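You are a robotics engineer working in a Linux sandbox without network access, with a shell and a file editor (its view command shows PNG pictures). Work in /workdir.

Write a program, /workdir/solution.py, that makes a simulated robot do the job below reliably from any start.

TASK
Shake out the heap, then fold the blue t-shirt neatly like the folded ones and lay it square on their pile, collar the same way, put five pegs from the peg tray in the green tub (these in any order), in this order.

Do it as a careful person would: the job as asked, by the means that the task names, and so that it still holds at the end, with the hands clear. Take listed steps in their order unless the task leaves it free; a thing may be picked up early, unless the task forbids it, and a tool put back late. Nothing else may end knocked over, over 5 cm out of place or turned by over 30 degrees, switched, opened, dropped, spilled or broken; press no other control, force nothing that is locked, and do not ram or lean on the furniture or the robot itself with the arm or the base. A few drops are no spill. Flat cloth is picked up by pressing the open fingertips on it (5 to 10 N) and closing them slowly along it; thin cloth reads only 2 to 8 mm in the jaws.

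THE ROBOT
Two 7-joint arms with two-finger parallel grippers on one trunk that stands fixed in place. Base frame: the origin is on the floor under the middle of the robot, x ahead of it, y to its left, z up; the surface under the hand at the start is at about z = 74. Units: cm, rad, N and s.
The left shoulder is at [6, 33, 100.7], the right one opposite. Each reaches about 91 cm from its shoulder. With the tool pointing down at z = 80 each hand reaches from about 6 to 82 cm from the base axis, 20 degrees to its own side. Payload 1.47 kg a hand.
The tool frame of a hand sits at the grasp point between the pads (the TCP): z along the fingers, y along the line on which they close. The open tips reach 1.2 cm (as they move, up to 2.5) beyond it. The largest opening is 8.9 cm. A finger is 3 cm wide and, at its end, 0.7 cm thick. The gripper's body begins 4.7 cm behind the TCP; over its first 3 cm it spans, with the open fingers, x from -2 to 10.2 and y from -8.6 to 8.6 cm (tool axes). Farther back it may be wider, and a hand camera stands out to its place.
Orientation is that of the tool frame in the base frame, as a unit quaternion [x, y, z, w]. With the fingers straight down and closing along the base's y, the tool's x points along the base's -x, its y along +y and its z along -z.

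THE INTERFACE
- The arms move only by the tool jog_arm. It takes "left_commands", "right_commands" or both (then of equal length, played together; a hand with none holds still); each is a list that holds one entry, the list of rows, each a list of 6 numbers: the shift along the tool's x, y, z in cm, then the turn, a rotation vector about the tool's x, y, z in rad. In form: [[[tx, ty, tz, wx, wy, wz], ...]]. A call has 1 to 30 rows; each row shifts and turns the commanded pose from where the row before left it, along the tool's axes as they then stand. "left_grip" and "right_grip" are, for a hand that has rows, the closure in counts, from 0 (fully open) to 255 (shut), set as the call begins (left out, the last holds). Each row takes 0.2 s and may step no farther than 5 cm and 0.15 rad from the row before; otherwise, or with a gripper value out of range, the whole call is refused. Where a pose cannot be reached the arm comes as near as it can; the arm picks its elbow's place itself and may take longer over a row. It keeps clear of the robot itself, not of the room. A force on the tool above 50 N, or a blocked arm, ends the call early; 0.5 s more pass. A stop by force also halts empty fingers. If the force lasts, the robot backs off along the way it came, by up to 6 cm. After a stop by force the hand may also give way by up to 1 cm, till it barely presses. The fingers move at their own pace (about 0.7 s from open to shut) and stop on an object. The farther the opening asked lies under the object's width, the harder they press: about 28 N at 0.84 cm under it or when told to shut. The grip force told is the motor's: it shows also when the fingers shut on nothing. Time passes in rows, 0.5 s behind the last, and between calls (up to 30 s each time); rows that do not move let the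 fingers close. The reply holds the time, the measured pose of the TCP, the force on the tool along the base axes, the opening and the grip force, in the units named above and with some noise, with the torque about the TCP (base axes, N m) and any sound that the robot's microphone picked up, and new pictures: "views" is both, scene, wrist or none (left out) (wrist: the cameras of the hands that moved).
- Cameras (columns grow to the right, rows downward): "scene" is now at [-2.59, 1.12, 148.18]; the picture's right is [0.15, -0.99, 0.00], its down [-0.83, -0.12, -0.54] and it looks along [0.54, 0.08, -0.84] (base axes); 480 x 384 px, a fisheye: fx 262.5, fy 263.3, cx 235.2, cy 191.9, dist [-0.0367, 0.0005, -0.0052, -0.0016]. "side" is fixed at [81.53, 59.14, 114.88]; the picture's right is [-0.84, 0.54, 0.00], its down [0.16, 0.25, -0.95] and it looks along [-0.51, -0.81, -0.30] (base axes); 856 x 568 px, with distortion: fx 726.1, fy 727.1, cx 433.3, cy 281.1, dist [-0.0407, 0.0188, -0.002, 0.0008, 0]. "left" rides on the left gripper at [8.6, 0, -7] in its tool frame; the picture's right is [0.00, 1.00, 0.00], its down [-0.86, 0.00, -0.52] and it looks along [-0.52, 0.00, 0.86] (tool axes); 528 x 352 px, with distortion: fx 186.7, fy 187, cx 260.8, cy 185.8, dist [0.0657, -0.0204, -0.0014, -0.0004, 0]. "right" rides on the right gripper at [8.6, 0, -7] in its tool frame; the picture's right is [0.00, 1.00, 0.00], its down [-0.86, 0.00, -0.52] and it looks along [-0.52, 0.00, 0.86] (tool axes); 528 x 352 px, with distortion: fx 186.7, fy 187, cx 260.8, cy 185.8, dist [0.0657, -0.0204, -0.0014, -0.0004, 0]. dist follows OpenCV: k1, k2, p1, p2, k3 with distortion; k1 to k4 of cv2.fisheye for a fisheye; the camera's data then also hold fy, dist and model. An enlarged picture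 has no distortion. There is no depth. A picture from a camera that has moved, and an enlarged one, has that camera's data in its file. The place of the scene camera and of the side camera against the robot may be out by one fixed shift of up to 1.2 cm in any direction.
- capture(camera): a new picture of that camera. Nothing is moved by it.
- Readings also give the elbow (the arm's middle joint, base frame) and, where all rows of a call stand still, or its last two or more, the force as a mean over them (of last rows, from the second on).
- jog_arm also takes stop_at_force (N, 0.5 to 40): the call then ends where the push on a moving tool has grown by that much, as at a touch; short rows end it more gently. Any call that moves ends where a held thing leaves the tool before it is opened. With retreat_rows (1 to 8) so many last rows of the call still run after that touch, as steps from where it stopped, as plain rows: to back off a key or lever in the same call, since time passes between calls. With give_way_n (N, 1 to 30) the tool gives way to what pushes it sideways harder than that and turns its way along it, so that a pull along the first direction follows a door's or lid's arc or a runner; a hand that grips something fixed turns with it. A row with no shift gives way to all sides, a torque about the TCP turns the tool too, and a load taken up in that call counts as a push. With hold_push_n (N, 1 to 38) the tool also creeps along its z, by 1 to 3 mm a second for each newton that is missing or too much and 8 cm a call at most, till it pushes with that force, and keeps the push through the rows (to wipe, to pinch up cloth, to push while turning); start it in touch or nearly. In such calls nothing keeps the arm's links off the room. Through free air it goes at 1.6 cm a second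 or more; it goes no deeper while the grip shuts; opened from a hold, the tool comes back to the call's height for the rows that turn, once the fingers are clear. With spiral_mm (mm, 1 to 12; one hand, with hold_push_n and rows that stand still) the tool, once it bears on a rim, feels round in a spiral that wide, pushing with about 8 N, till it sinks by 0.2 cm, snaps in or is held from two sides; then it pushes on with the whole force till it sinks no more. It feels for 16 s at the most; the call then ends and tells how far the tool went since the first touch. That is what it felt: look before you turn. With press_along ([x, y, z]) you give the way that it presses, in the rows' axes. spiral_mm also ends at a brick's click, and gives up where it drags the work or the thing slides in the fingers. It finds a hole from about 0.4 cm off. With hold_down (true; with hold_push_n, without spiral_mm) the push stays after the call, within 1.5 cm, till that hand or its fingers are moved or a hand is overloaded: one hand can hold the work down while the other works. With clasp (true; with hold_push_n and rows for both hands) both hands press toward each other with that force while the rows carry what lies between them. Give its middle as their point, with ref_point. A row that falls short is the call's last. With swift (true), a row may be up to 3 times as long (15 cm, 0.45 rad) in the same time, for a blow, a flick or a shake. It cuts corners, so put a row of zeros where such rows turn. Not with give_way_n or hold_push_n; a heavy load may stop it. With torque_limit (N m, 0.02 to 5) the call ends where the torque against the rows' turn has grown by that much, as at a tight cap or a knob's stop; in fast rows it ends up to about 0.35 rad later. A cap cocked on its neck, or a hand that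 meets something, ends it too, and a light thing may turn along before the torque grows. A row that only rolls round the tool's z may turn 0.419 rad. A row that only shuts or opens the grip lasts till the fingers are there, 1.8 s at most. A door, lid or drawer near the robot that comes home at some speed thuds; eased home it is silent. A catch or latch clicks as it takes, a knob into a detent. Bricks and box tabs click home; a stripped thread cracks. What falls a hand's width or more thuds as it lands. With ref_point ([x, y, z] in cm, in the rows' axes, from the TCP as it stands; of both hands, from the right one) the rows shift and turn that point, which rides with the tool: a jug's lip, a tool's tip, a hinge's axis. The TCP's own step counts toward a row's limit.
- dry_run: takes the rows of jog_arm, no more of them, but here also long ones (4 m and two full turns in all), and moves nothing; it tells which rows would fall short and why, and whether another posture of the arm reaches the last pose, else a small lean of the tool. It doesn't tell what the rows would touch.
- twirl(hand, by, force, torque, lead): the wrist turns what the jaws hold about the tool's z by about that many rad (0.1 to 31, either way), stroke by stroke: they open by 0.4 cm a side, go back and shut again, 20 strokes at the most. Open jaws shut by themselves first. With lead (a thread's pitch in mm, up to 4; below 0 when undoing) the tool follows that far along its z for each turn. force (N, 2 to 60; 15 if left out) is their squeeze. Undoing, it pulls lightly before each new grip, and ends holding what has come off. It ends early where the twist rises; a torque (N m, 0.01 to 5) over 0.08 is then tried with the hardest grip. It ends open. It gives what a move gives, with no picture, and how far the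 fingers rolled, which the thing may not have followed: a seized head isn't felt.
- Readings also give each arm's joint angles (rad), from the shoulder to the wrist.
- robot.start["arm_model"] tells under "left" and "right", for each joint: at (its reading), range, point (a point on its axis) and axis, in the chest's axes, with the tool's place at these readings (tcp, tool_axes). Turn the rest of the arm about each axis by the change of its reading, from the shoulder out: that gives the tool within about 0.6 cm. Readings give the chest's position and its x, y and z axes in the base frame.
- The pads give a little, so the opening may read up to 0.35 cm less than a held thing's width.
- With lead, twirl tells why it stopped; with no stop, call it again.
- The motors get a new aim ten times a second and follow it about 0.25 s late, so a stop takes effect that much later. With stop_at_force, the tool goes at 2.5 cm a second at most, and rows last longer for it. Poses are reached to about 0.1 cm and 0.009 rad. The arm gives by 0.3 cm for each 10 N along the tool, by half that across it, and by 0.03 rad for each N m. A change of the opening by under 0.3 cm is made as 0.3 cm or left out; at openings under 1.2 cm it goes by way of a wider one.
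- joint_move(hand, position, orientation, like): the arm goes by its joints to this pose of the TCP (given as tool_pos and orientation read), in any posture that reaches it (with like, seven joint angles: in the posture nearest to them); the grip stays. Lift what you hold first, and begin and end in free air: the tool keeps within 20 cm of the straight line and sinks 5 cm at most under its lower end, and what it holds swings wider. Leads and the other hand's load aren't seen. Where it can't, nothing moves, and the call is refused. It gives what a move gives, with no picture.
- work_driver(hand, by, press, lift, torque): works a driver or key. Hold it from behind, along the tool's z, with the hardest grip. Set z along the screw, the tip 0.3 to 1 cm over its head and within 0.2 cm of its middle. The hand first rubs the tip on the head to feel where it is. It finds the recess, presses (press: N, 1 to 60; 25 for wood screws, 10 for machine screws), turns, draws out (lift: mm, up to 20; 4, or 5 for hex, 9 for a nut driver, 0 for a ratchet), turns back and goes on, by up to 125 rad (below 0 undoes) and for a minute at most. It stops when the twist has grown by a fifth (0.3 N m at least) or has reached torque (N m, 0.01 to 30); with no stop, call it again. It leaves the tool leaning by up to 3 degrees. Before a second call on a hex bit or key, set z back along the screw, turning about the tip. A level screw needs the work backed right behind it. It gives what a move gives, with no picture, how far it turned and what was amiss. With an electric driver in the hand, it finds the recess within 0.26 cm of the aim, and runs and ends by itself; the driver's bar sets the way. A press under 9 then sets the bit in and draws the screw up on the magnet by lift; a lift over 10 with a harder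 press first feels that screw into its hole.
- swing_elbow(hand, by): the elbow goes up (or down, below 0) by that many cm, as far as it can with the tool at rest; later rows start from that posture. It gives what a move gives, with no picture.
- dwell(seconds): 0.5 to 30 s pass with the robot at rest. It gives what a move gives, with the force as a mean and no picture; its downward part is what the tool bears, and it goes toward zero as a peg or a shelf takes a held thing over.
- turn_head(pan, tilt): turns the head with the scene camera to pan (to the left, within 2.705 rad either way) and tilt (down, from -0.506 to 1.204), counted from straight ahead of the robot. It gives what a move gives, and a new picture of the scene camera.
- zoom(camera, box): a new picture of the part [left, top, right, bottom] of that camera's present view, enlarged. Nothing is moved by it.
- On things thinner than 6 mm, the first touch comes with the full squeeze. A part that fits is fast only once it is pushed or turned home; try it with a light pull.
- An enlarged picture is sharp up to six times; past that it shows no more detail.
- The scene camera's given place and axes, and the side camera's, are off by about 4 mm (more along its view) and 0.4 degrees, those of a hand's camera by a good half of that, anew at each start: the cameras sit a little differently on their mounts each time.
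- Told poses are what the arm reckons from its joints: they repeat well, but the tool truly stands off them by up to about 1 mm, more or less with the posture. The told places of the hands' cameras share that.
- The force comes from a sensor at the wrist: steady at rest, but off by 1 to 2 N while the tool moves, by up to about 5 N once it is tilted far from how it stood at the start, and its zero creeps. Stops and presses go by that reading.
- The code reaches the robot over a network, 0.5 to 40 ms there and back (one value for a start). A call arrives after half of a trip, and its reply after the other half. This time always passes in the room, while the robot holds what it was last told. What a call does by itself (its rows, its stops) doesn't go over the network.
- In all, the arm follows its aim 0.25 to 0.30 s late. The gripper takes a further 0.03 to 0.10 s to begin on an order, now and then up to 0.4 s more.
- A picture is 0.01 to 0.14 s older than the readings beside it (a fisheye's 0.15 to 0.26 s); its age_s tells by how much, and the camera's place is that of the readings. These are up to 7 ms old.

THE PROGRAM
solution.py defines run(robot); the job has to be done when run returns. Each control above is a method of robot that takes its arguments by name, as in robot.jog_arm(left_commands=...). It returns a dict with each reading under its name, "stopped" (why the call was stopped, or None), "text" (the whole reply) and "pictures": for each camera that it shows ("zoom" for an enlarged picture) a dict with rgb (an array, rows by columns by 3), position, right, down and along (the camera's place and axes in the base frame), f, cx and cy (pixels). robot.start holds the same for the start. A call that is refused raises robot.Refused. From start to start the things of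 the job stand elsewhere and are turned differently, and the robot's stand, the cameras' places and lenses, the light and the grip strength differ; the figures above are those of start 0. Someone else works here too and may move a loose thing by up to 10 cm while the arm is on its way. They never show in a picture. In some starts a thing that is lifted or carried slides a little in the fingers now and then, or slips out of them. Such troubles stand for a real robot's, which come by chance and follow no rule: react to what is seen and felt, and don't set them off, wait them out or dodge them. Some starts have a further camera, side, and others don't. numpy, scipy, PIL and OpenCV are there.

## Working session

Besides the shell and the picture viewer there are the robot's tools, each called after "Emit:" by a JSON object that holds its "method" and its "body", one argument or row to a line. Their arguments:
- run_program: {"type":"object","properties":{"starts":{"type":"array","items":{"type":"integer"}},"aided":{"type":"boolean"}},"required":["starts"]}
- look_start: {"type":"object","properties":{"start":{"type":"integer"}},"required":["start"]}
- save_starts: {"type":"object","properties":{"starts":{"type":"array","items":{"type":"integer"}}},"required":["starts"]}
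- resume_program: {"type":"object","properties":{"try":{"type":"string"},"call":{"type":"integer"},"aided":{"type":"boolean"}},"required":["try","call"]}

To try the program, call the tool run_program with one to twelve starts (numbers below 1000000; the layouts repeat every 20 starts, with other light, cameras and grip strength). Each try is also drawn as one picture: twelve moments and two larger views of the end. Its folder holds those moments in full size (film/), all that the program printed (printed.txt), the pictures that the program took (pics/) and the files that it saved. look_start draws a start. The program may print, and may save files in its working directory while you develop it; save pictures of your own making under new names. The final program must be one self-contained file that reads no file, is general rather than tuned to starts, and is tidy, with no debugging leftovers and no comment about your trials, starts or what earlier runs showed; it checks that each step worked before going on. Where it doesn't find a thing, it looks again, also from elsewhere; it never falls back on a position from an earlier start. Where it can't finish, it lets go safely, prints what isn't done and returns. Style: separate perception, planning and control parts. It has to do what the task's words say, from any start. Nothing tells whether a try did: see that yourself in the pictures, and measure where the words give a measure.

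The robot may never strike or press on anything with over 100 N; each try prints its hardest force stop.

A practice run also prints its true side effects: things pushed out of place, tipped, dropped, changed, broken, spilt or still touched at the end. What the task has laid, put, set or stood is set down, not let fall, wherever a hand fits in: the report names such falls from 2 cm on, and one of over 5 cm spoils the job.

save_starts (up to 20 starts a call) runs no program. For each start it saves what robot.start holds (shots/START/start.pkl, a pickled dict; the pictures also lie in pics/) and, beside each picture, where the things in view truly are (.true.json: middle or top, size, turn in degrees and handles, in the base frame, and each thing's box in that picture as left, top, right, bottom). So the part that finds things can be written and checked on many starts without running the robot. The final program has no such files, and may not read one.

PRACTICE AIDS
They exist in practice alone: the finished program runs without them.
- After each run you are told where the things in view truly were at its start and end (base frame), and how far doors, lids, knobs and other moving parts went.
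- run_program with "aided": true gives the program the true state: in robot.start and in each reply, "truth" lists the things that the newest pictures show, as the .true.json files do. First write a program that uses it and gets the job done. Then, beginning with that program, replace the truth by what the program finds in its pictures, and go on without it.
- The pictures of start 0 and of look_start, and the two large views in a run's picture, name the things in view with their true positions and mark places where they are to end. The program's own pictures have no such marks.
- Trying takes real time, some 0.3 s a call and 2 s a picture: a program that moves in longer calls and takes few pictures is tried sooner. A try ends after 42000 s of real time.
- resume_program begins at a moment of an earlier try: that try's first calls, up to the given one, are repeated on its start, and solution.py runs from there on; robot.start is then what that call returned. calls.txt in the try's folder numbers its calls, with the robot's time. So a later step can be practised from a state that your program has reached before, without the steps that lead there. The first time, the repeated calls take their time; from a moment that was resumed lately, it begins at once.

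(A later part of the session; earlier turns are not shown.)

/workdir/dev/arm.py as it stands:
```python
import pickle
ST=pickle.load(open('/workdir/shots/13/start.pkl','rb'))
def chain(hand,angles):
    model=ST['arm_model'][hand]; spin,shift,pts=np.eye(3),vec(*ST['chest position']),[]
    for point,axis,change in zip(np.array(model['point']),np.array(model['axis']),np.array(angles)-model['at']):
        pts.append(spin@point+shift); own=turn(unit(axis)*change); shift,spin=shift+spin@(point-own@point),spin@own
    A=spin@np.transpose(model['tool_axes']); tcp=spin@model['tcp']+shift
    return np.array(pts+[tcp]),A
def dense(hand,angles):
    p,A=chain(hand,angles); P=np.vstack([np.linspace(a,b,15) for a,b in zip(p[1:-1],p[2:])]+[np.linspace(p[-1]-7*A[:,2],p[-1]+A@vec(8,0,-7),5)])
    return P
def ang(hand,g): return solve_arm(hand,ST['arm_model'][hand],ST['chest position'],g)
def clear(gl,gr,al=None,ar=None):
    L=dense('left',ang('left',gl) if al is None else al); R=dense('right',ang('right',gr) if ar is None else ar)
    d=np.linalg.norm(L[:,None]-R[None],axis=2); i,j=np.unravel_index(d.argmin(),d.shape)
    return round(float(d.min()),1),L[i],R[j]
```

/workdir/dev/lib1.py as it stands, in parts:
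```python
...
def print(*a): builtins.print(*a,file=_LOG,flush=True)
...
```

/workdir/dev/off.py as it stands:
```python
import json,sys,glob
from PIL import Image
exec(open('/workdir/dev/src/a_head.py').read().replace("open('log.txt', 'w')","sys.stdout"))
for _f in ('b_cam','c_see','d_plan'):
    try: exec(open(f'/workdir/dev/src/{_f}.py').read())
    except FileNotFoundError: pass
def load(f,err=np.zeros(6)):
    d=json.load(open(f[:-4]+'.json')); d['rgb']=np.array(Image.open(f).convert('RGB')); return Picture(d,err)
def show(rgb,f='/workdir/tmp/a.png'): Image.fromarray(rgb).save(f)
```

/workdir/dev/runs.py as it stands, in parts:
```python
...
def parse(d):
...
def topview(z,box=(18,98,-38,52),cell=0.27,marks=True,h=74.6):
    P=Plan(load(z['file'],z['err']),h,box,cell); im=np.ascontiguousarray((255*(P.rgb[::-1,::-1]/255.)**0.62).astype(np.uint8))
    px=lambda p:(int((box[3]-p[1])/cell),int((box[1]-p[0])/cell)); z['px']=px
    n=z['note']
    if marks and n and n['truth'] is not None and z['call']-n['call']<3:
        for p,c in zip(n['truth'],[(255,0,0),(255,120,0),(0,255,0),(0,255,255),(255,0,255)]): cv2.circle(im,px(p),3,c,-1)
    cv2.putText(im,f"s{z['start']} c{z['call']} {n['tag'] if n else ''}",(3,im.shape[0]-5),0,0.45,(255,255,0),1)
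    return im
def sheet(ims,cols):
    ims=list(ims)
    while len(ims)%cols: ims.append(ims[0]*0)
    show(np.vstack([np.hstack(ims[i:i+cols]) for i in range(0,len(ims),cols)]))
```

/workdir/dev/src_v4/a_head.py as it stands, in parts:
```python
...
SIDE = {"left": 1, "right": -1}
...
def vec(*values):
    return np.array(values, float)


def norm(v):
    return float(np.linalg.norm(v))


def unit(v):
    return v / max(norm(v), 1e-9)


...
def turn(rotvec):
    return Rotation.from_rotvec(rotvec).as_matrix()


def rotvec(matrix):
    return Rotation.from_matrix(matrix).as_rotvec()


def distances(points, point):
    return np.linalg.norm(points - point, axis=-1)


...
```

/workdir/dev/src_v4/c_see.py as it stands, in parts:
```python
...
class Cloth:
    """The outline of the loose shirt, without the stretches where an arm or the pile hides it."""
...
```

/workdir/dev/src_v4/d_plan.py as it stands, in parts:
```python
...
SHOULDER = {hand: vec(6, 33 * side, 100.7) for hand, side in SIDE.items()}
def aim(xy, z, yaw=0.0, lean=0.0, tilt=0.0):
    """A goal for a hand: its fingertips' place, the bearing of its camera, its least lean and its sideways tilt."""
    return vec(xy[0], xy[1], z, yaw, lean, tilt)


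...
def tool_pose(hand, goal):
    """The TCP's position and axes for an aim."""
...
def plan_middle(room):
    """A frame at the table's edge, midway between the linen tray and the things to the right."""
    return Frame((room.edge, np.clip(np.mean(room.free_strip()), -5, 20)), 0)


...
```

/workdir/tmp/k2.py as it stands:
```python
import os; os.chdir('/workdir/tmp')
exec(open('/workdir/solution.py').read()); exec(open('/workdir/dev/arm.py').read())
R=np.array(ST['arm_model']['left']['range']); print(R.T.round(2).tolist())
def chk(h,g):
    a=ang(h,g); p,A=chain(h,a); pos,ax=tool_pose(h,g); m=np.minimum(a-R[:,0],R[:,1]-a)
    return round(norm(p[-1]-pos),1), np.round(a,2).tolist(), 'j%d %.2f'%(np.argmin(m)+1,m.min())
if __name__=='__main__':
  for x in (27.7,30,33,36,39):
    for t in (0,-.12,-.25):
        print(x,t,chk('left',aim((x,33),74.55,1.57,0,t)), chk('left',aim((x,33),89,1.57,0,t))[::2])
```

```bash
cd /workdir; cat > tmp/x3.py <<'EOF'
exec(open('/workdir/tmp/k2.py').read().split("if __name__")[0])
def drift(hand,angles,goals,n=25):
    model=ST['arm_model'][hand]; chest=ST['chest position']; angles=np.array(angles); out=[]
    for g0,g1 in zip(goals,goals[1:]):
      for s in np.linspace(0,1,n):
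        position,axes=tool_pose(hand,g0+(g1-g0)*s)
        for _ in range(3):
            spin, shift, joints = np.eye(3), np.array(chest, float), []
            for point, axis, change in zip(np.array(model["point"]), np.array(model["axis"]), angles - model["at"]):
                joints.append((spin @ point + shift, spin @ axis)); own = turn(unit(axis) * change)
                shift, spin = shift + spin @ (point - own @ point), spin @ own
            tcp = spin @ model["tcp"] + shift
            error = np.r_[(position - tcp) / 30, rotvec(axes @ (spin @ np.transpose(model["tool_axes"])).T)]
            J = np.array([np.r_[np.cross(axis, tcp - point) / 30, axis] for point, axis in joints]).T
            angles=angles+J.T @ np.linalg.solve(J @ J.T + 0.0003 * np.eye(6), error)
      out.append(angles.copy())
    return out
if __name__=='__main__':
  for pt,yaw,tilt in (((43.6,-16.1),-43.97,0.2),((47.6,-11.1),-38.1,0.2),((40,-10),-40,0.2),((38,-8),-40,0.2)):
    a=aim(pt,74.2,np.radians(yaw),0.65,tilt); print(pt,norm(vec(*pt)-SHOULDER['left'][:2]))
    for back in (0,7,14.3):
        g=a+vec(*back*unit(SHOULDER['left'][:2]-pt),12.4,0,0,0); s=ang('left',g)
        d=drift('left',s,[g,a])[-1]
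        print('  ',back,chk('left',g),'->',np.round(d,2),'elbow',chain('left',d)[0][3].round())
EOF
python3 tmp/x3.py; grep -n "joint_move" runs/033_start0/calls.txt | sed -n 20,30p | cut -c1-300; ls runs/033_start0
```

```text
[[-3.05, -2.02, -3.05, -0.05, -3.05, -1.66, -3.05], [3.05, 2.06, 3.05, 3.16, 3.05, 3.11, 3.05]]
(43.6, -16.1) 61.843107942599396
   0 (0.0, [0.39, 0.35, 0.56, 2.08, -1.27, 0.36, 1.29], 'j4 1.08') -> [ 0.5  0.6  0.4  2.  -1.8  0.4  1.8] elbow [ 24.  21. 121.]
   7 (0.0, [-1.11, -0.23, 1.99, 2.42, -0.67, 0.01, 0.92], 'j4 0.74') -> [-1.6 -0.7  2.5  2.1 -0.5 -0.2  0.9] elbow [ 10.  11. 120.]
   14.3 (0.0, [-0.24, -0.31, 1.24, 2.72, -0.1, -0.06, 0.48], 'j4 0.44') -> [-1.6 -0.7  2.5  2.2 -0.2 -0.2  0.7] elbow [ 10.  11. 120.]
(47.6, -11.1) 60.62482989666858
   0 (0.0, [0.33, 0.3, 0.5, 2.13, -1.26, 0.32, 1.3], 'j4 1.03') -> [ 0.4  0.6  0.4  2.  -1.9  0.3  1.8] elbow [ 24.  22. 122.]
   7 (0.0, [-0.4, 0.23, 1.22, 2.36, -1.45, 0.37, 1.45], 'j4 0.80') -> [ 0.   0.8  0.9  2.  -1.9  0.7  1.7] elbow [ 29.  29. 119.]
   14.3 (0.0, [-0.22, -0.33, 1.13, 2.76, -0.12, -0.06, 0.49], 'j4 0.40') -> [-1.7 -0.7  2.5  2.2 -0.2 -0.2  0.7] elbow [ 12.  11. 120.]
(40, -10) 54.817880294662984
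   0 (0.0, [-0.21, 0.25, 1.12, 2.31, -1.41, 0.39, 1.46], 'j4 0.85') -> [ 0.   0.7  0.9  2.2 -2.   0.6  1.9] elbow [ 26.  28. 122.]
   7 (0.0, [-0.26, -0.3, 1.24, 2.7, -0.15, -0.04, 0.56], 'j4 0.46') -> [-1.4 -0.6  2.4  2.4 -0.2 -0.3  0.8] elbow [  7.  12. 122.]
   14.3 (0.0, [0.31, -0.47, 0.82, 2.94, 0.19, -0.02, 0.33], 'j4 0.22') -> [-1.5 -0.6  2.4  2.4 -0.1 -0.3  0.7] elbow [  8.  12. 122.]
(38, -8) 52.009614495783374
   0 (0.0, [-0.74, -0.23, 1.63, 2.53, -0.51, -0.0, 0.85], 'j4 0.62') -> [-1.3 -0.7  2.2  2.5 -0.4 -0.4  1. ] elbow [  5.  12. 122.]
   7 (0.0, [-0.01, -0.35, 1.04, 2.8, 0.02, -0.04, 0.45], 'j4 0.36') -> [-1.4 -0.6  2.4  2.5 -0.2 -0.4  0.7] elbow [  6.  13. 123.]
   14.3 (0.0, [0.47, -0.57, 0.72, 3.03, 0.27, 0.03, 0.31], 'j4 0.13') -> [-1.4 -0.6  2.4  2.5 -0.1 -0.4  0.7] elbow [  6.  13. 123.]
126:126 240.1 s joint_move
127:127 242.7 s joint_move
152:152 279.3 s joint_move
153:153 281.1 s joint_move
calls.txt
film
film.png
log.txt
pics
printed.txt
solution.py
```

```bash
cd /workdir; cat tmp/w11.py; python3 tmp/w11.py 033 0 0 1 2 3 4 5 6 7 8 11 13 14; for k in 0 1 2 3 4 5 6 7 8 11 13 14; do echo "s$k: $(grep -E "next|not the hem|FACING|crossed|TROUBLE|MISS|no room|collar None$" runs/033_start$k/log.txt | grep -v track | sed -E 's/ L \[.*//; s/^ +//' | tr '\n' '|' | cut -c1-330)"; done
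```

```text
exec(open('/workdir/dev/off.py').read()); exec(open('/workdir/dev/runs.py').read())
# run index starts: the index-th laid state
run=sys.argv[1]; n=int(sys.argv[2]); ims=[]
for k in map(int,sys.argv[3:]):
    zs,notes=parse(f'/workdir/runs/{run}_start{k}')
    c=[z for z in zs if z['note'] and z['note']['tag']=='laid' and z['call']-z['note']['call']<3]
    if len(c)>n:
        z=c[n]; y=(z['note']['left'][1]+z['note']['right'][1])/2
        im=topview(z,box=(18,92,y-40,y+40),cell=0.22)
        for h in SIDE: cv2.circle(im,z['px'](z['note'][h]),6,(255,255,255),1)
        ims.append(im)
sheet([im[:336,:363] for im in ims],4)
s0: next second corner|FACING 0.0421 truth front True|FACING 0.0062 truth front False|[124 237.4s 5584] crossed|TROUBLE the first side did not stay folded|
s1: next sleeve|next HEM|not the hem, half 18.08|next sleeve|TROUBLE DEV front end took too long|
s2: next sleeve|next HEM|collar None|FACING 0.0399 truth front True|FACING 0.0056 truth front False|[151 296.4s 7028] crossed|TROUBLE the first side did not stay folded|
s3: next second corner|not the hem, half 24.82|next sleeve|next HEM|FACING 0.0070 truth front False|[146 274.2s 7084] crossed|
s4: next sleeve|next HEM|FACING 0.0421 truth front True|FACING 0.0072 truth front False|no room, lane <[34.9 17.8] 0.0 >|FACING 0.0080 truth front False|[149 303.3s 6994] crossed|
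s5: next sleeve|next HEM|FACING 0.0403 truth front True|FACING 0.0060 truth front False|[139 274.1s 6689] crossed|
s6: next sleeve|next HEM|FACING 0.0428 truth front True|FACING 0.0063 truth front False|[144 285.3s 6723] crossed|MISS ['right']|MISS ['right']|MISS ['right']|TROUBLE the fingers did not get hold of the cloth|
s7: next sleeve|next HEM|FACING 0.0391 truth front True|FACING 0.0077 truth front False|[139 282.6s 6612] crossed|
s8: next second corner|not the hem, half 25.05|next sleeve|next lowest|TROUBLE DEV front end took too long|
s11: next second corner|not the hem, half 25.07|next second corner|not the hem, half 25.04|TROUBLE DEV front end took too long|
s13: next sleeve|next HEM|FACING 0.0364 truth front True|FACING 0.0059 truth front False|[139 275.9s 6595] crossed|TROUBLE the first side did not stay folded|
s14: next second corner|not the hem, half 18.82|next sleeve|next lowest|TROUBLE DEV front end took too long|
```

View /workdir/tmp/a.png

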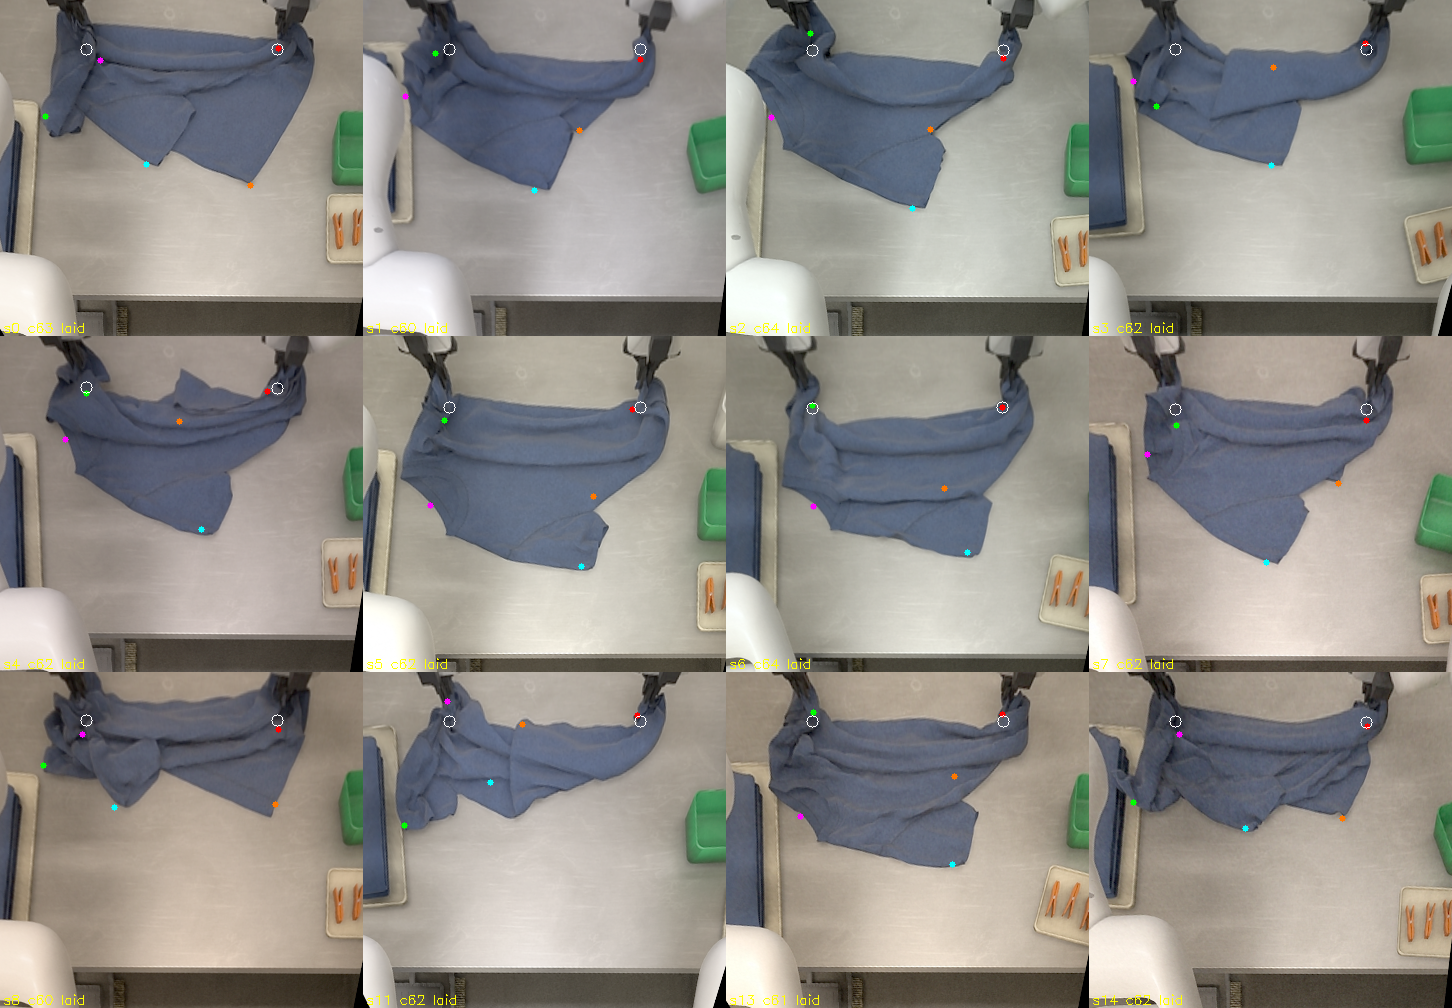

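```bash
cd /workdir; cat > tmp/x4.py <<'EOF'
exec(open('/workdir/dev/off.py').read()); exec(open('/workdir/dev/runs.py').read())
# run tag index starts: top view at that note with the following pinch marked
run,tag=sys.argv[1:3]; n=int(sys.argv[3]); ims=[]
for k in map(int,sys.argv[4:]):
    zs,notes=parse(f'/workdir/runs/{run}_start{k}')
    c=[z for z in zs if z['note'] and z['note']['tag']==tag and z['call']-z['note']['call']<3]
    if len(c)>n:
        z=c[n]; y=plan_middle(z['room']).origin[1]
        im=topview(z,box=(16,92,y-40,y+40),cell=0.22)
        nx=[m for m in notes if m['call']>z['call'] and m['tag']=='shut']
        for h in SIDE:
            if nx and nx[0][h][2]<80: cv2.circle(im,z['px'](nx[0][h]),7,(255,255,0),1)
        ims.append(im)
sheet([im[:345,:363] for im in ims],int(__import__('os').environ.get('COLS',4)))
EOF
python3 tmp/x4.py 033 trailed 1 0 1 2 3 4 5 6 7 8 11 13 14; cp tmp/a.png tmp/b1.png; COLS=5 python3 tmp/x4.py 033 raised 0 0 3 8 11 14; cp tmp/a.png tmp/b2.png; for k in 0 1 3 8 11 14; do echo s$k; grep -A1 -E "hem hang|two-hand hang" runs/033_start$k/log.txt | grep -v '^--' | sed -E 's/j1j3.*//' | cut -c1-200; done
```

```text
s0
[60 104.9s 2318] two-hand hang L [ 50.2  41.4 146. ] 0.61 [-0.3 -1.1 -0.5] R [ 50.2 -22.6 145.9] 0.41 [-0.2  0.7 -0.3] 
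      hem [[49.7, -23.0, 148.0], [51.3, -5.2, 106.2]] slv [[43.1, 44.1, 124.8], [49.7, 16.9, 113.0]] neck [48.8, 40.7, 142.4] open 0.15 top 148.2
[81 150.3s 3725] hem hang L [ 50.5  30.8 146.1] 0.35 [-0.1 -2.1 -0.5] R [ 50.4  -8.8 145.9] 0.41 [0.1 1.7 0.2] 
      hem [[49.2, -8.5, 147.7], [50.3, 31.2, 146.3]] slv [[47.0, 32.7, 93.4], [49.3, -5.8, 96.2]] neck [51.7, 12.8, 84.2] open 0.09 top 147.8
[107 209.4s 4970] hem hang L [ 50.5  32.9 146.1] 0.43 [-0.1 -1.8 -0.3] R [ 50.7 -10.9 146.2] 0.2 [0.2 1.2 0.1] 
      hem [[50.3, 34.9, 146.2], [48.9, -6.8, 149.4]] slv [[53.8, -8.3, 94.8], [50.8, 33.8, 93.1]] neck [50.5, 8.1, 83.8] open 0.09 top 150.3
s1
[58 109.5s 2452] two-hand hang L [ 49.9  47.3 146. ] 0.64 [ 0.  -0.8 -1.3] R [ 50.  -15.7 146.1] 0.44 [ 0.4  0.4 -0.5] 
      hem [[48.1, -15.8, 145.1], [53.6, 9.2, 112.4]] slv [[52.9, 49.1, 137.7], [48.1, 18.0, 106.4]] neck [46.6, 46.9, 127.4] open 0.17 top 149.8
[76 149.0s 3964] two-hand hang L [ 49.8  39.5 145.8] 0.6 [ 0.6 -0.4 -1.4] R [ 49.7  -8.  145.8] 0.32 [ 0.4  0.5 -0.2] 
      hem [[50.3, 1.4, 94.7], [59.0, 39.6, 96.5]] slv [[53.4, 40.2, 137.5], [51.3, -8.1, 148.1]] neck [44.0, 25.3, 134.6] open 0.14 top 149.2
[92 188.3s 4896] hem hang L [ 50.7  35.  146.1] 0.44 [ 0.1 -1.7 -1.5] R [ 50.5  -1.1 146. ] 0.52 [ 0.5  1.5 -0.4] 
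      hem [[50.0, 0.1, 147.1], [48.1, 35.7, 144.7]] slv [[48.4, 44.7, 94.3], [49.7, 4.1, 92.5]] neck [49.7, 29.0, 85.9] open 0.1 top 148.0
[98 201.3s 5202] two-hand hang L [ 50.   32.9 146. ] 0.44 [ 0.4 -3.9 -1.6] R [ 50.3  -1.4 145.9] 0.36 [ 0.5  3.6 -0.2] 
      hem [[51.5, -1.8, 147.1], [50.1, 30.1, 141.5]] slv [[40.7, 32.7, 91.4], [52.2, 1.1, 91.9]] neck [52.7, 23.3, 84.2] open 0.09 top 150.1
s3
[59 102.3s 2407] two-hand hang L [ 49.9  34.1 146. ] 0.48 [ 0.  -0.8 -0.6] R [ 50.  -30.6 146. ] 0.48 [ 0.2  1.  -0.8] 
      hem [[51.2, -30.4, 146.7], [57.5, 2.8, 126.5]] slv [[46.2, 31.0, 129.3], [51.8, 2.7, 107.4]] neck [49.7, 32.1, 130.5] open 0.15 top 148.5
[87 152.8s 4144] hem hang L [ 50.6  29.4 146.1] 0.35 [-0.1 -1.8 -0.6] R [ 50.4 -20.3 146.1] 0.45 [-0.1  2.2 -1.3] 
      hem [[50.3, -19.1, 146.0], [47.6, -3.3, 120.5]] slv [[56.3, 3.1, 84.8], [50.2, 31.0, 146.5]] neck [50.8, 28.5, 109.9] open 0.11 top 148.2
[95 167.6s 4542] two-hand hang L [ 49.7  25.8 146. ] 0.35 [-0.2 -1.  -0.6] R [ 49.6 -22.5 145.9] 0.45 [ 0.2  1.2 -1.2] 
      hem [[50.8, -22.3, 146.7], [47.3, -7.8, 116.9]] slv [[57.1, 2.1, 82.5], [48.1, 25.8, 145.4]] neck [47.5, 26.3, 108.5] open 0.11 top 148.5
[113 207.7s 5843] two-hand hang L [ 50.   28.6 146.1] 0.35 [-0.1 -0.7 -0.7] R [ 50.  -25.2 146.1] 0.72 [ 0.1  0.5 -1.2] 
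      hem [[55.8, 15.3, 96.4], [46.6, -28.6, 99.7]] slv [[51.7, -24.3, 146.7], [48.4, 28.6, 145.4]] neck [48.0, -5.0, 132.6] open 0.14 top 149.7
[131 248.9s 6693] hem hang L [ 50.4  27.5 146.1] 0.35 [-0.2 -1.7 -0.6] R [ 50.4 -18.5 146.1] 0.32 [-0.1  1.7 -0.9] 
      hem [[50.4, 27.0, 145.3], [50.1, -16.8, 146.5]] slv [[49.0, -23.4, 94.7], [48.4, 28.0, 93.5]] neck [50.8, 1.0, 82.8] open 0.1 top 148.7
s8
[57 103.7s 2314] two-hand hang L [ 50.   35.6 145.9] 0.76 [-0.2 -0.7 -0.8] R [ 50.  -17.3 145.8] 0.48 [ 0.1  0.5 -0.1] 
      hem [[47.6, -17.8, 146.6], [52.3, -11.9, 115.9]] slv [[49.9, 39.2, 124.6], [45.5, 22.0, 123.0]] neck [48.1, 35.9, 142.0] open 0.19 top 149.4
[83 151.5s 3851] hem hang L [ 50.7  35.5 146.1] 0.32 [-0.4 -1.  -0.5] R [ 50.7 -14.6 146. ] 0.44 [ 0.   0.7 -0.4] 
      hem [[49.6, -16.4, 147.3], [45.1, -13.6, 115.6]] slv [[52.8, 9.7, 83.8], [49.9, 37.7, 147.1]] neck [49.6, 34.9, 109.5] open 0.12 top 148.9
[90 167.5s 4238] two-hand hang L [ 50.5  33.3 146. ] 0.32 [ 0.  -1.  -0.2] R [ 50.3 -14.9 145.9] 0.44 [ 0.   0.7 -0.5] 
      hem [[47.9, -15.5, 146.5], [46.5, -17.1, 115.3]] slv [[52.5, 5.1, 84.5], [47.7, 33.4, 145.4]] neck [49.9, 31.5, 108.7] open 0.12 top 149.5
[108 202.9s 5349] two-hand hang L [ 50.1  37.2 145.9] 0.32 [-0.1 -1.  -0.3] R [ 50.1 -18.9 146. ] 0.76 [ 0.1  0.6 -0.4] 
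      hem [[55.0, 16.6, 99.4], [50.9, -24.0, 107.5]] slv [[51.1, -20.3, 140.8], [47.4, 37.2, 145.4]] neck [48.2, 6.0, 126.3] open 0.14 top 148.6
s11
[59 111.4s 2711] two-hand hang L [ 49.7  29.9 146. ] 0.29 [ 0.6 -1.3  0.4] R [ 50. -32. 146.] 0.44 [-0.5  0.7  0.5] 
      hem [[51.2, -31.4, 146.5], [57.0, 3.4, 135.2]] slv [[40.2, 27.4, 117.8], [53.7, 12.7, 121.0]] neck [51.8, 27.5, 147.8] open 0.16 top 148.7
[82 156.0s 4108] hem hang L [ 50.9  26.  146.2] 0.2 [ 0.7 -0.6  0.4] R [ 50.5 -24.1 146. ] 0.4 [-0.5  0.   0.4] 
      hem [[50.3, -22.9, 145.6], [55.7, 4.7, 124.7]] slv [[46.7, 35.1, 119.5], [51.2, 10.9, 109.8]] neck [53.1, 26.3, 142.5] open 0.16 top 148.7
[99 181.5s 4798] two-hand hang L [ 50.2  33.4 146. ] 0.2 [ 1.  -1.8  0.8] R [ 49.9 -35.4 146.1] 0.35 [-0.1  1.   0.7] 
      hem [[51.2, -34.6, 146.4], [55.1, -0.9, 132.3]] slv [[42.4, 31.8, 117.8], [50.9, 4.0, 115.9]] neck [51.1, 31.1, 142.1] open 0.16 top 148.6
[122 230.4s 6192] hem hang L [ 50.5  26.1 146.1] 0.4 [ 0.8 -0.3  0.9] R [ 50.4 -24.  146. ] 0.35 [-0.1 -0.1  0.2] 
      hem [[50.2, -22.7, 145.5], [56.5, -3.2, 116.4]] slv [[49.5, 25.9, 147.5], [51.3, -11.8, 97.3]] neck [58.7, 16.9, 112.3] open 0.17 top 147.9
s14
[59 116.5s 2606] two-hand hang L [ 49.6  48.7 145.9] 0.43 [ 0.1 -1.5 -0.8] R [ 49.9 -13.5 146.1] 0.32 [0.1 1.3 0.1] 
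      hem [[48.5, -14.1, 147.5], [53.1, 1.3, 110.3]] slv [[43.7, 51.1, 121.6], [47.5, 24.3, 113.7]] neck [48.0, 47.4, 141.8] open 0.16 top 148.8
[79 161.9s 4011] hem hang L [ 50.3  39.8 145.9] 0.41 [ 0.4 -2.6 -0.8] R [ 50.1   2.2 146. ] 0.32 [0.2 2.1 0.1] 
      hem [[48.9, 1.0, 147.3], [50.1, 41.1, 146.0]] slv [[50.0, 42.7, 93.7], [58.4, 13.3, 107.1]] neck [56.2, 19.4, 91.4] open 0.1 top 148.2
[85 175.2s 4372] two-hand hang L [ 49.8  35.6 146. ] 0.36 [ 0.  -2.  -1.2] R [ 50.   -0.3 145.9] 0.32 [ 0.3  1.7 -0.1] 
      hem [[48.7, -1.3, 147.4], [48.8, 35.5, 145.4]] slv [[45.7, 36.1, 91.9], [53.7, 6.4, 104.0]] neck [55.3, 15.9, 89.5] open 0.11 top 148.4
[103 212.9s 5487] two-hand hang L [ 49.7  43.4 145.9] 0.36 [ 0.2 -1.2 -0.6] R [ 50.   -8.2 146. ] 0.56 [-0.2  0.9 -0.6] 
      hem [[54.1, 34.1, 105.4], [48.7, 43.4, 145.3]] slv [[45.1, 0.9, 126.9], [44.9, -0.7, 115.1]] neck [52.5, -6.5, 145.7] open 0.14 top 150.4
```

View /workdir/tmp/b1.png

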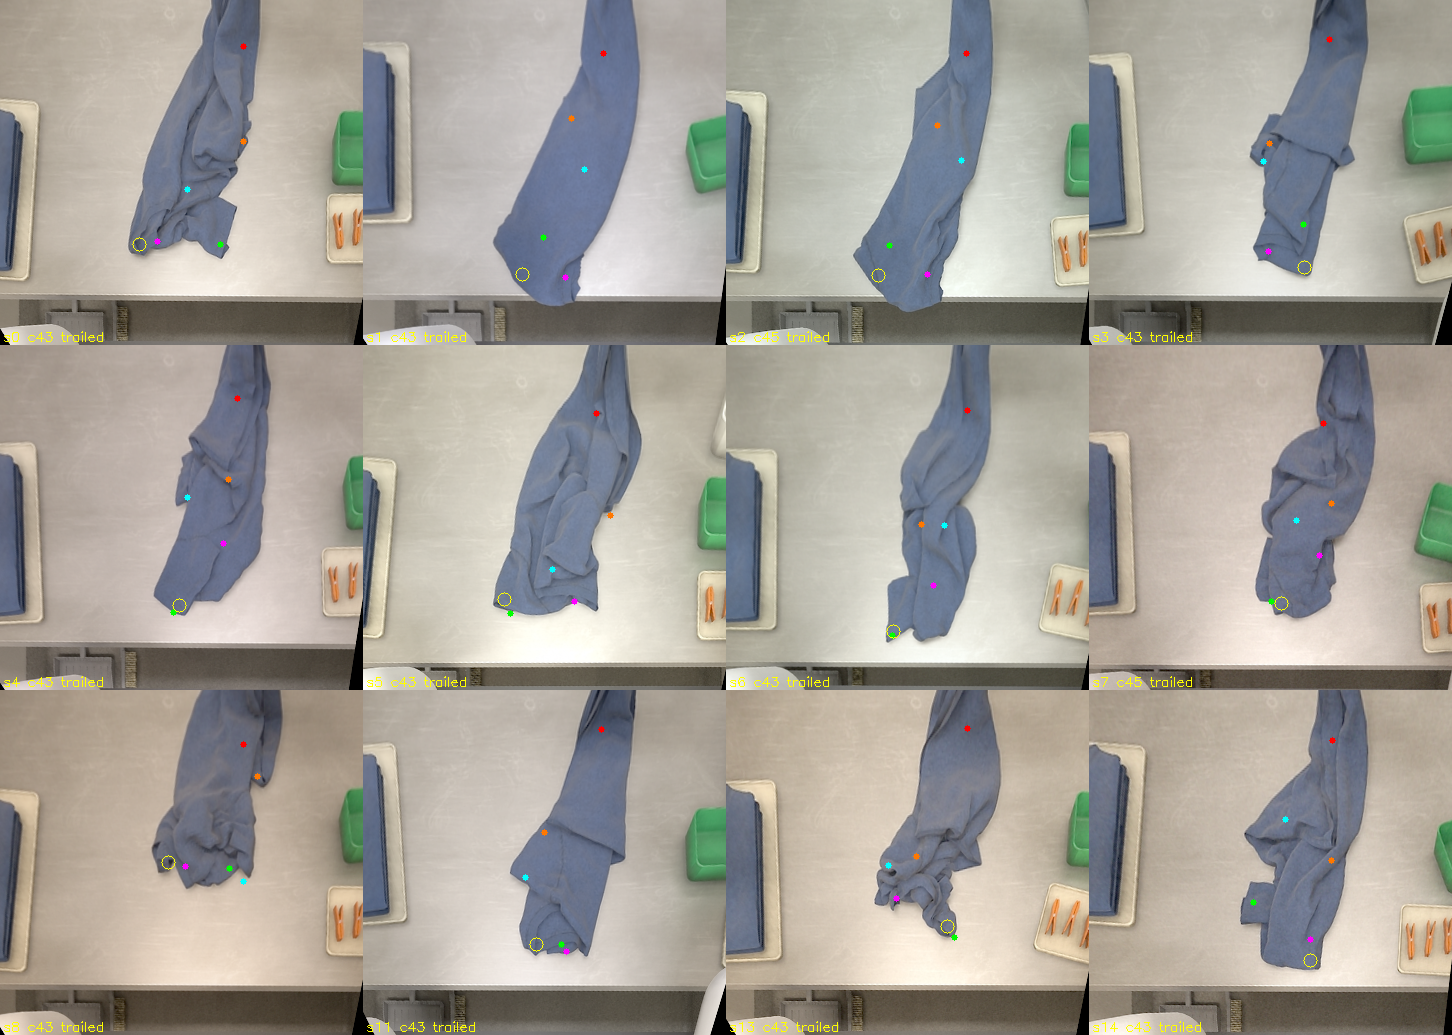

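View /workdir/tmp/b2.png

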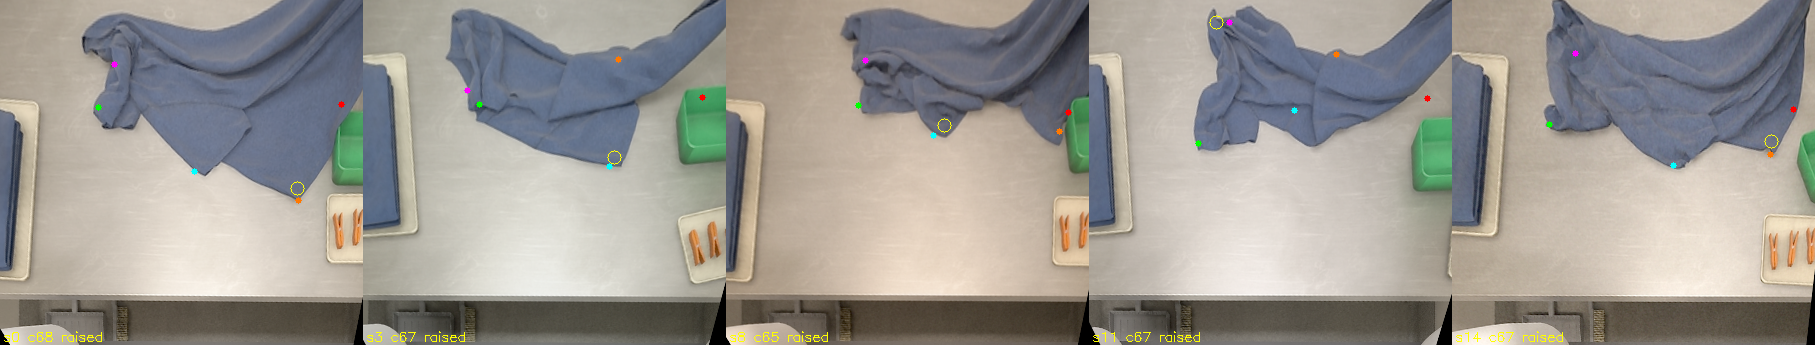

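```bash
cd /workdir; cat > tmp/x5.py <<'EOF'
exec(open('/workdir/dev/off.py').read()); exec(open('/workdir/dev/runs.py').read())
names='red orange green cyan neck'.split()
for d in sorted(glob.glob('/workdir/runs/029_start*')+glob.glob('/workdir/runs/030_start*')+glob.glob('/workdir/runs/033_start*')):
    zs,notes=parse(d); out=[]
    for n in notes:
        T=n['truth']
        if T is None: continue
        near=lambda h:(lambda dd:names[dd.argmin()][0].upper()+('%d'%dd.min() if dd.min()>5 else ''))(distances(T,n[h]))
        if n['tag']=='hang':
            h=max(SIDE,key=lambda h:n[h][2]); out.append(f"{h[0]}:{near(h)} {np.round(n[h][2]-T[:,2]).astype(int).tolist()}")
        if n['tag'] in('two-hand hang','hem hang'): out.append(f"{'h' if n['tag'][0]=='h' else ''}{near('left')}+{near('right')}/{norm(n['left']-n['right']):.0f}")
    print(d[-11:].replace('_start',' s'),' | '.join(out))
EOF
python3 tmp/x5.py
```

```text
029 s10 l:G [66, 45, 1, 61, 30] | l:R [1, 39, 72, 50, 64] | R+G/59 | C+G/52 | hR+O/44
029 s11 r:G [71, 51, 1, 63, 31] | r:R [-1, 41, 74, 53, 67] | G+R/67 | G+C/60 | hO+R/42 | hR+O5/43
029 s12 l:G [72, 51, 1, 63, 30] | l:R [1, 39, 75, 52, 67] | R+G6/66 | C+G5/47 | hR+O/43 | hR+O/43
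029 s13 r:G [73, 52, 1, 64, 31] | l:R [1, 40, 75, 55, 68] | R+N/67 | O+N/66 | O+C/69 | G+C/63 | hO+R/44 | hR+O/48
029 s14 l:N [69, 66, 27, 41, 4] | l:R [2, 40, 74, 54, 67] | l:G [75, 52, -2, 68, 35] | l:R [0, 44, 74, 47, 64] | R+G/65 | R+N10/61 | O+G12/47 | O+C/64 | l:G [66, 44, 0, 60, 32]
029 s15 l:G [72, 51, 1, 63, 30] | l:R [1, 40, 75, 53, 66] | R+G6/65 | C+G7/51 | hR+O/43 | hR+O/43 | R+O/41 | R+G/71 | C+G/61 | hR+O/41 | hR+O/42
029 s16 r:G [72, 51, 1, 63, 30] | l:R [0, 40, 75, 53, 68] | R+G10/63 | R+N/60 | O+N/63 | O+C/68 | l:G [75, 53, 0, 69, 37] | G+R/65 | hN6+C/46 | hN6+C/46
029 s17 l:N [68, 66, 26, 32, 2] | l:R [0, 35, 67, 53, 65] | R+N5/48 | R+G/59 | C+G/61 | hR+O/43 | hR+O/43
029 s18 l:G [72, 51, 0, 63, 31] | l:R [1, 39, 75, 53, 66] | R+N7/60 | hO5+G/50 | hO6+G/50 | O+G/50 | C+G/60 | hR+O/43 | hR+O/43
029 s19 l:G [73, 52, 0, 64, 31] | l:R [0, 38, 74, 51, 65] | R+G/65 | C+G/56 | hR+O/44
/029 s8 l:N11 [72, 68, 29, 42, 10] | l:R [-2, 33, 70, 54, 67] | R+G/67 | C+G/55 | hR+O/43
/029 s9 l:N [68, 66, 27, 40, 3] | l:R [-2, 42, 76, 54, 68] | R+N/63 | O+N/59 | O+C/66 | G+C/62 | hO+R/45 | hO+R/45 | O+R/42 | O+C/68
030 s10 l:G [74, 53, 0, 65, 32] | l:R [0, 34, 69, 46, 60] | R+G/57 | C+G/58 | hR+O/47
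030 s11 r:G [72, 51, 2, 63, 30] | r:R [0, 38, 74, 53, 66] | N+R/61 | N+O/61 | N+R/61 | N+O/55 | N+R/53
030 s12 l:G [72, 51, 1, 63, 31] | l:R [1, 39, 76, 52, 67] | R+N12/66 | O+N13/53 | O+C/66 | G+C/64 | hO+R/46 | hR+O/44
030 s13 r:G [71, 51, 1, 63, 31] | l:R [1, 38, 70, 51, 64] | R+N/62 | R+G/61 | R+N6/59 | O+N5/36 | R+N6/65 | R+C/42 | r:N8 [66, 58, 17, 42, 8]
030 s14 l:N [68, 66, 26, 40, 3] | l:R [-1, 42, 76, 54, 66] | R+G/70 | C+G/66 | hR+O/42
030 s15 l:G [72, 51, 1, 63, 30] | l:R [0, 41, 76, 53, 68] | R+N/64 | O+N/58 | O+C/67 | G+C/64 | hO+R/44 | hR+O/45
030 s16 r:G [72, 51, 1, 63, 31] | l:R [0, 41, 73, 50, 64] | R+G/62 | R+C/45 | R+G/64 | C+G/65 | hR+O/46
030 s17 l:N [69, 66, 27, 41, 4] | l:R [0, 42, 75, 54, 67] | R+G/70 | C+G/67 | hR+O/45
030 s18 l:G [72, 51, 0, 63, 30] | l:R [0, 40, 75, 51, 66] | R+G/67 | C+G/58 | hR+O/45
030 s19 l:G [72, 51, 1, 63, 30] | l:R [1, 40, 75, 53, 66] | R+G12/64 | R+N/59 | O+N/59 | R+N/61 | R+G/70 | C+G/57 | hR+O/46
/030 s8 l:N9 [68, 62, 25, 42, 7] | l:R [-1, 33, 70, 51, 64] | R+N/57 | O+N/59 | R9+N/58 | O10+N/53 | R10+N/50 | O15+N/45 | l:O [-2, 2, 50, 53, 66]
/030 s9 l:N25 [39, 28, 28, 38, 24] | l:R [0, 21, 66, 53, 65] | R+N5/49 | R+G/53 | C+G/61 | hR+O/45
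/033 s0 l:N [69, 66, 27, 41, 4] | r:R [-1, 42, 74, 52, 65] | N+R/64 | hO+R/40 | hR+O5/44
/033 s1 l:G [71, 51, 1, 63, 30] | r:R [1, 41, 76, 54, 68] | G9+R/63 | G9+C/48 | hO+R/36 | O5+R/34
033 s11 r:G [71, 50, 1, 62, 30] | r:R [-1, 40, 74, 53, 67] | N+R/62 | hN+R/50 | N+R/69 | hG+R/50
033 s13 r:G [73, 52, 1, 64, 31] | r:R [-1, 39, 73, 53, 65] | G+R/67 | G+C/62 | hO+R/42 | hR+O/46
033 s14 l:N5 [70, 66, 26, 42, 5] | r:R [-1, 43, 75, 51, 66] | N+R/62 | hO+R/38 | O+R/36 | O+N/52
/033 s2 l:G [71, 51, 1, 62, 30] | r:R [1, 40, 75, 53, 67] | G6+R/63 | G6+C/52 | hO+R/41 | hO+R/41 | hR+O/45
/033 s3 r:G [72, 51, 1, 63, 31] | r:R [-1, 41, 74, 53, 66] | N15+R/65 | hC+R/50 | C+R/48 | C+G/54 | hR+O/46
/033 s4 l:N [68, 66, 26, 31, 3] | r:R [2, 35, 70, 53, 63] | G+R/64 | G+C/56 | hO+R/44 | hR+O/45 | hR+O/45
/033 s5 l:G [73, 52, 0, 64, 31] | r:R [0, 37, 71, 51, 65] | G+R/65 | G+C/57 | hO+R/43 | hR+O/43
/033 s6 l:N [69, 66, 27, 41, 4] | r:R [0, 40, 75, 50, 65] | G+R/66 | G+C/63 | hO+R/45 | hR+O/46
/033 s7 l:N [68, 65, 27, 32, 2] | r:R [2, 35, 69, 51, 62] | G+R/57 | G+C/49 | hO+R/45 | hR+O/46
/033 s8 l:N10 [70, 66, 29, 42, 9] | r:R [0, 29, 64, 48, 58] | N+R/53 | hC+R/50 | C+R/48 | C+G5/56
```

```bash
cd /workdir; cat > tmp/x6.py <<'EOF'
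exec(open('/workdir/dev/off.py').read()); exec(open('/workdir/dev/runs.py').read())
import pickle
ims=[]; data=[]
for k in range(20):
    d=f'/workdir/runs/{"033" if k<8 else "030"}_start{k}'
    zs,notes=parse(d); first=[n for n in notes if n['tag']=='shut'][0]
    z=[z for z in zs if z['call']<first['call']][-1]
    cloth=Cloth(load(z['file'],z['err']),z['room'],[]); m=cloth.middle
    im=topview(z,box=(m[0]-27,m[0]+27,m[1]-27,m[1]+27),cell=0.18,marks=False)
    for p,c in zip(first['truth'],[(255,0,0),(255,120,0),(0,255,0),(0,255,255),(255,0,255)]): cv2.circle(im,z['px'](p),3,c,-1)
    h=min(SIDE,key=lambda h:first[h][2]); cv2.circle(im,z['px'](first[h]),7,(255,255,0),1)
    cv2.putText(im,str(m.round()),(3,12),0,0.4,(255,255,0),1)
    ims.append(im[:298,:298]); data.append((k,z['file'],z['err'],first['truth']))
sheet(ims,5)
EOF
python3 tmp/x6.py
```

```text
(no output)
```

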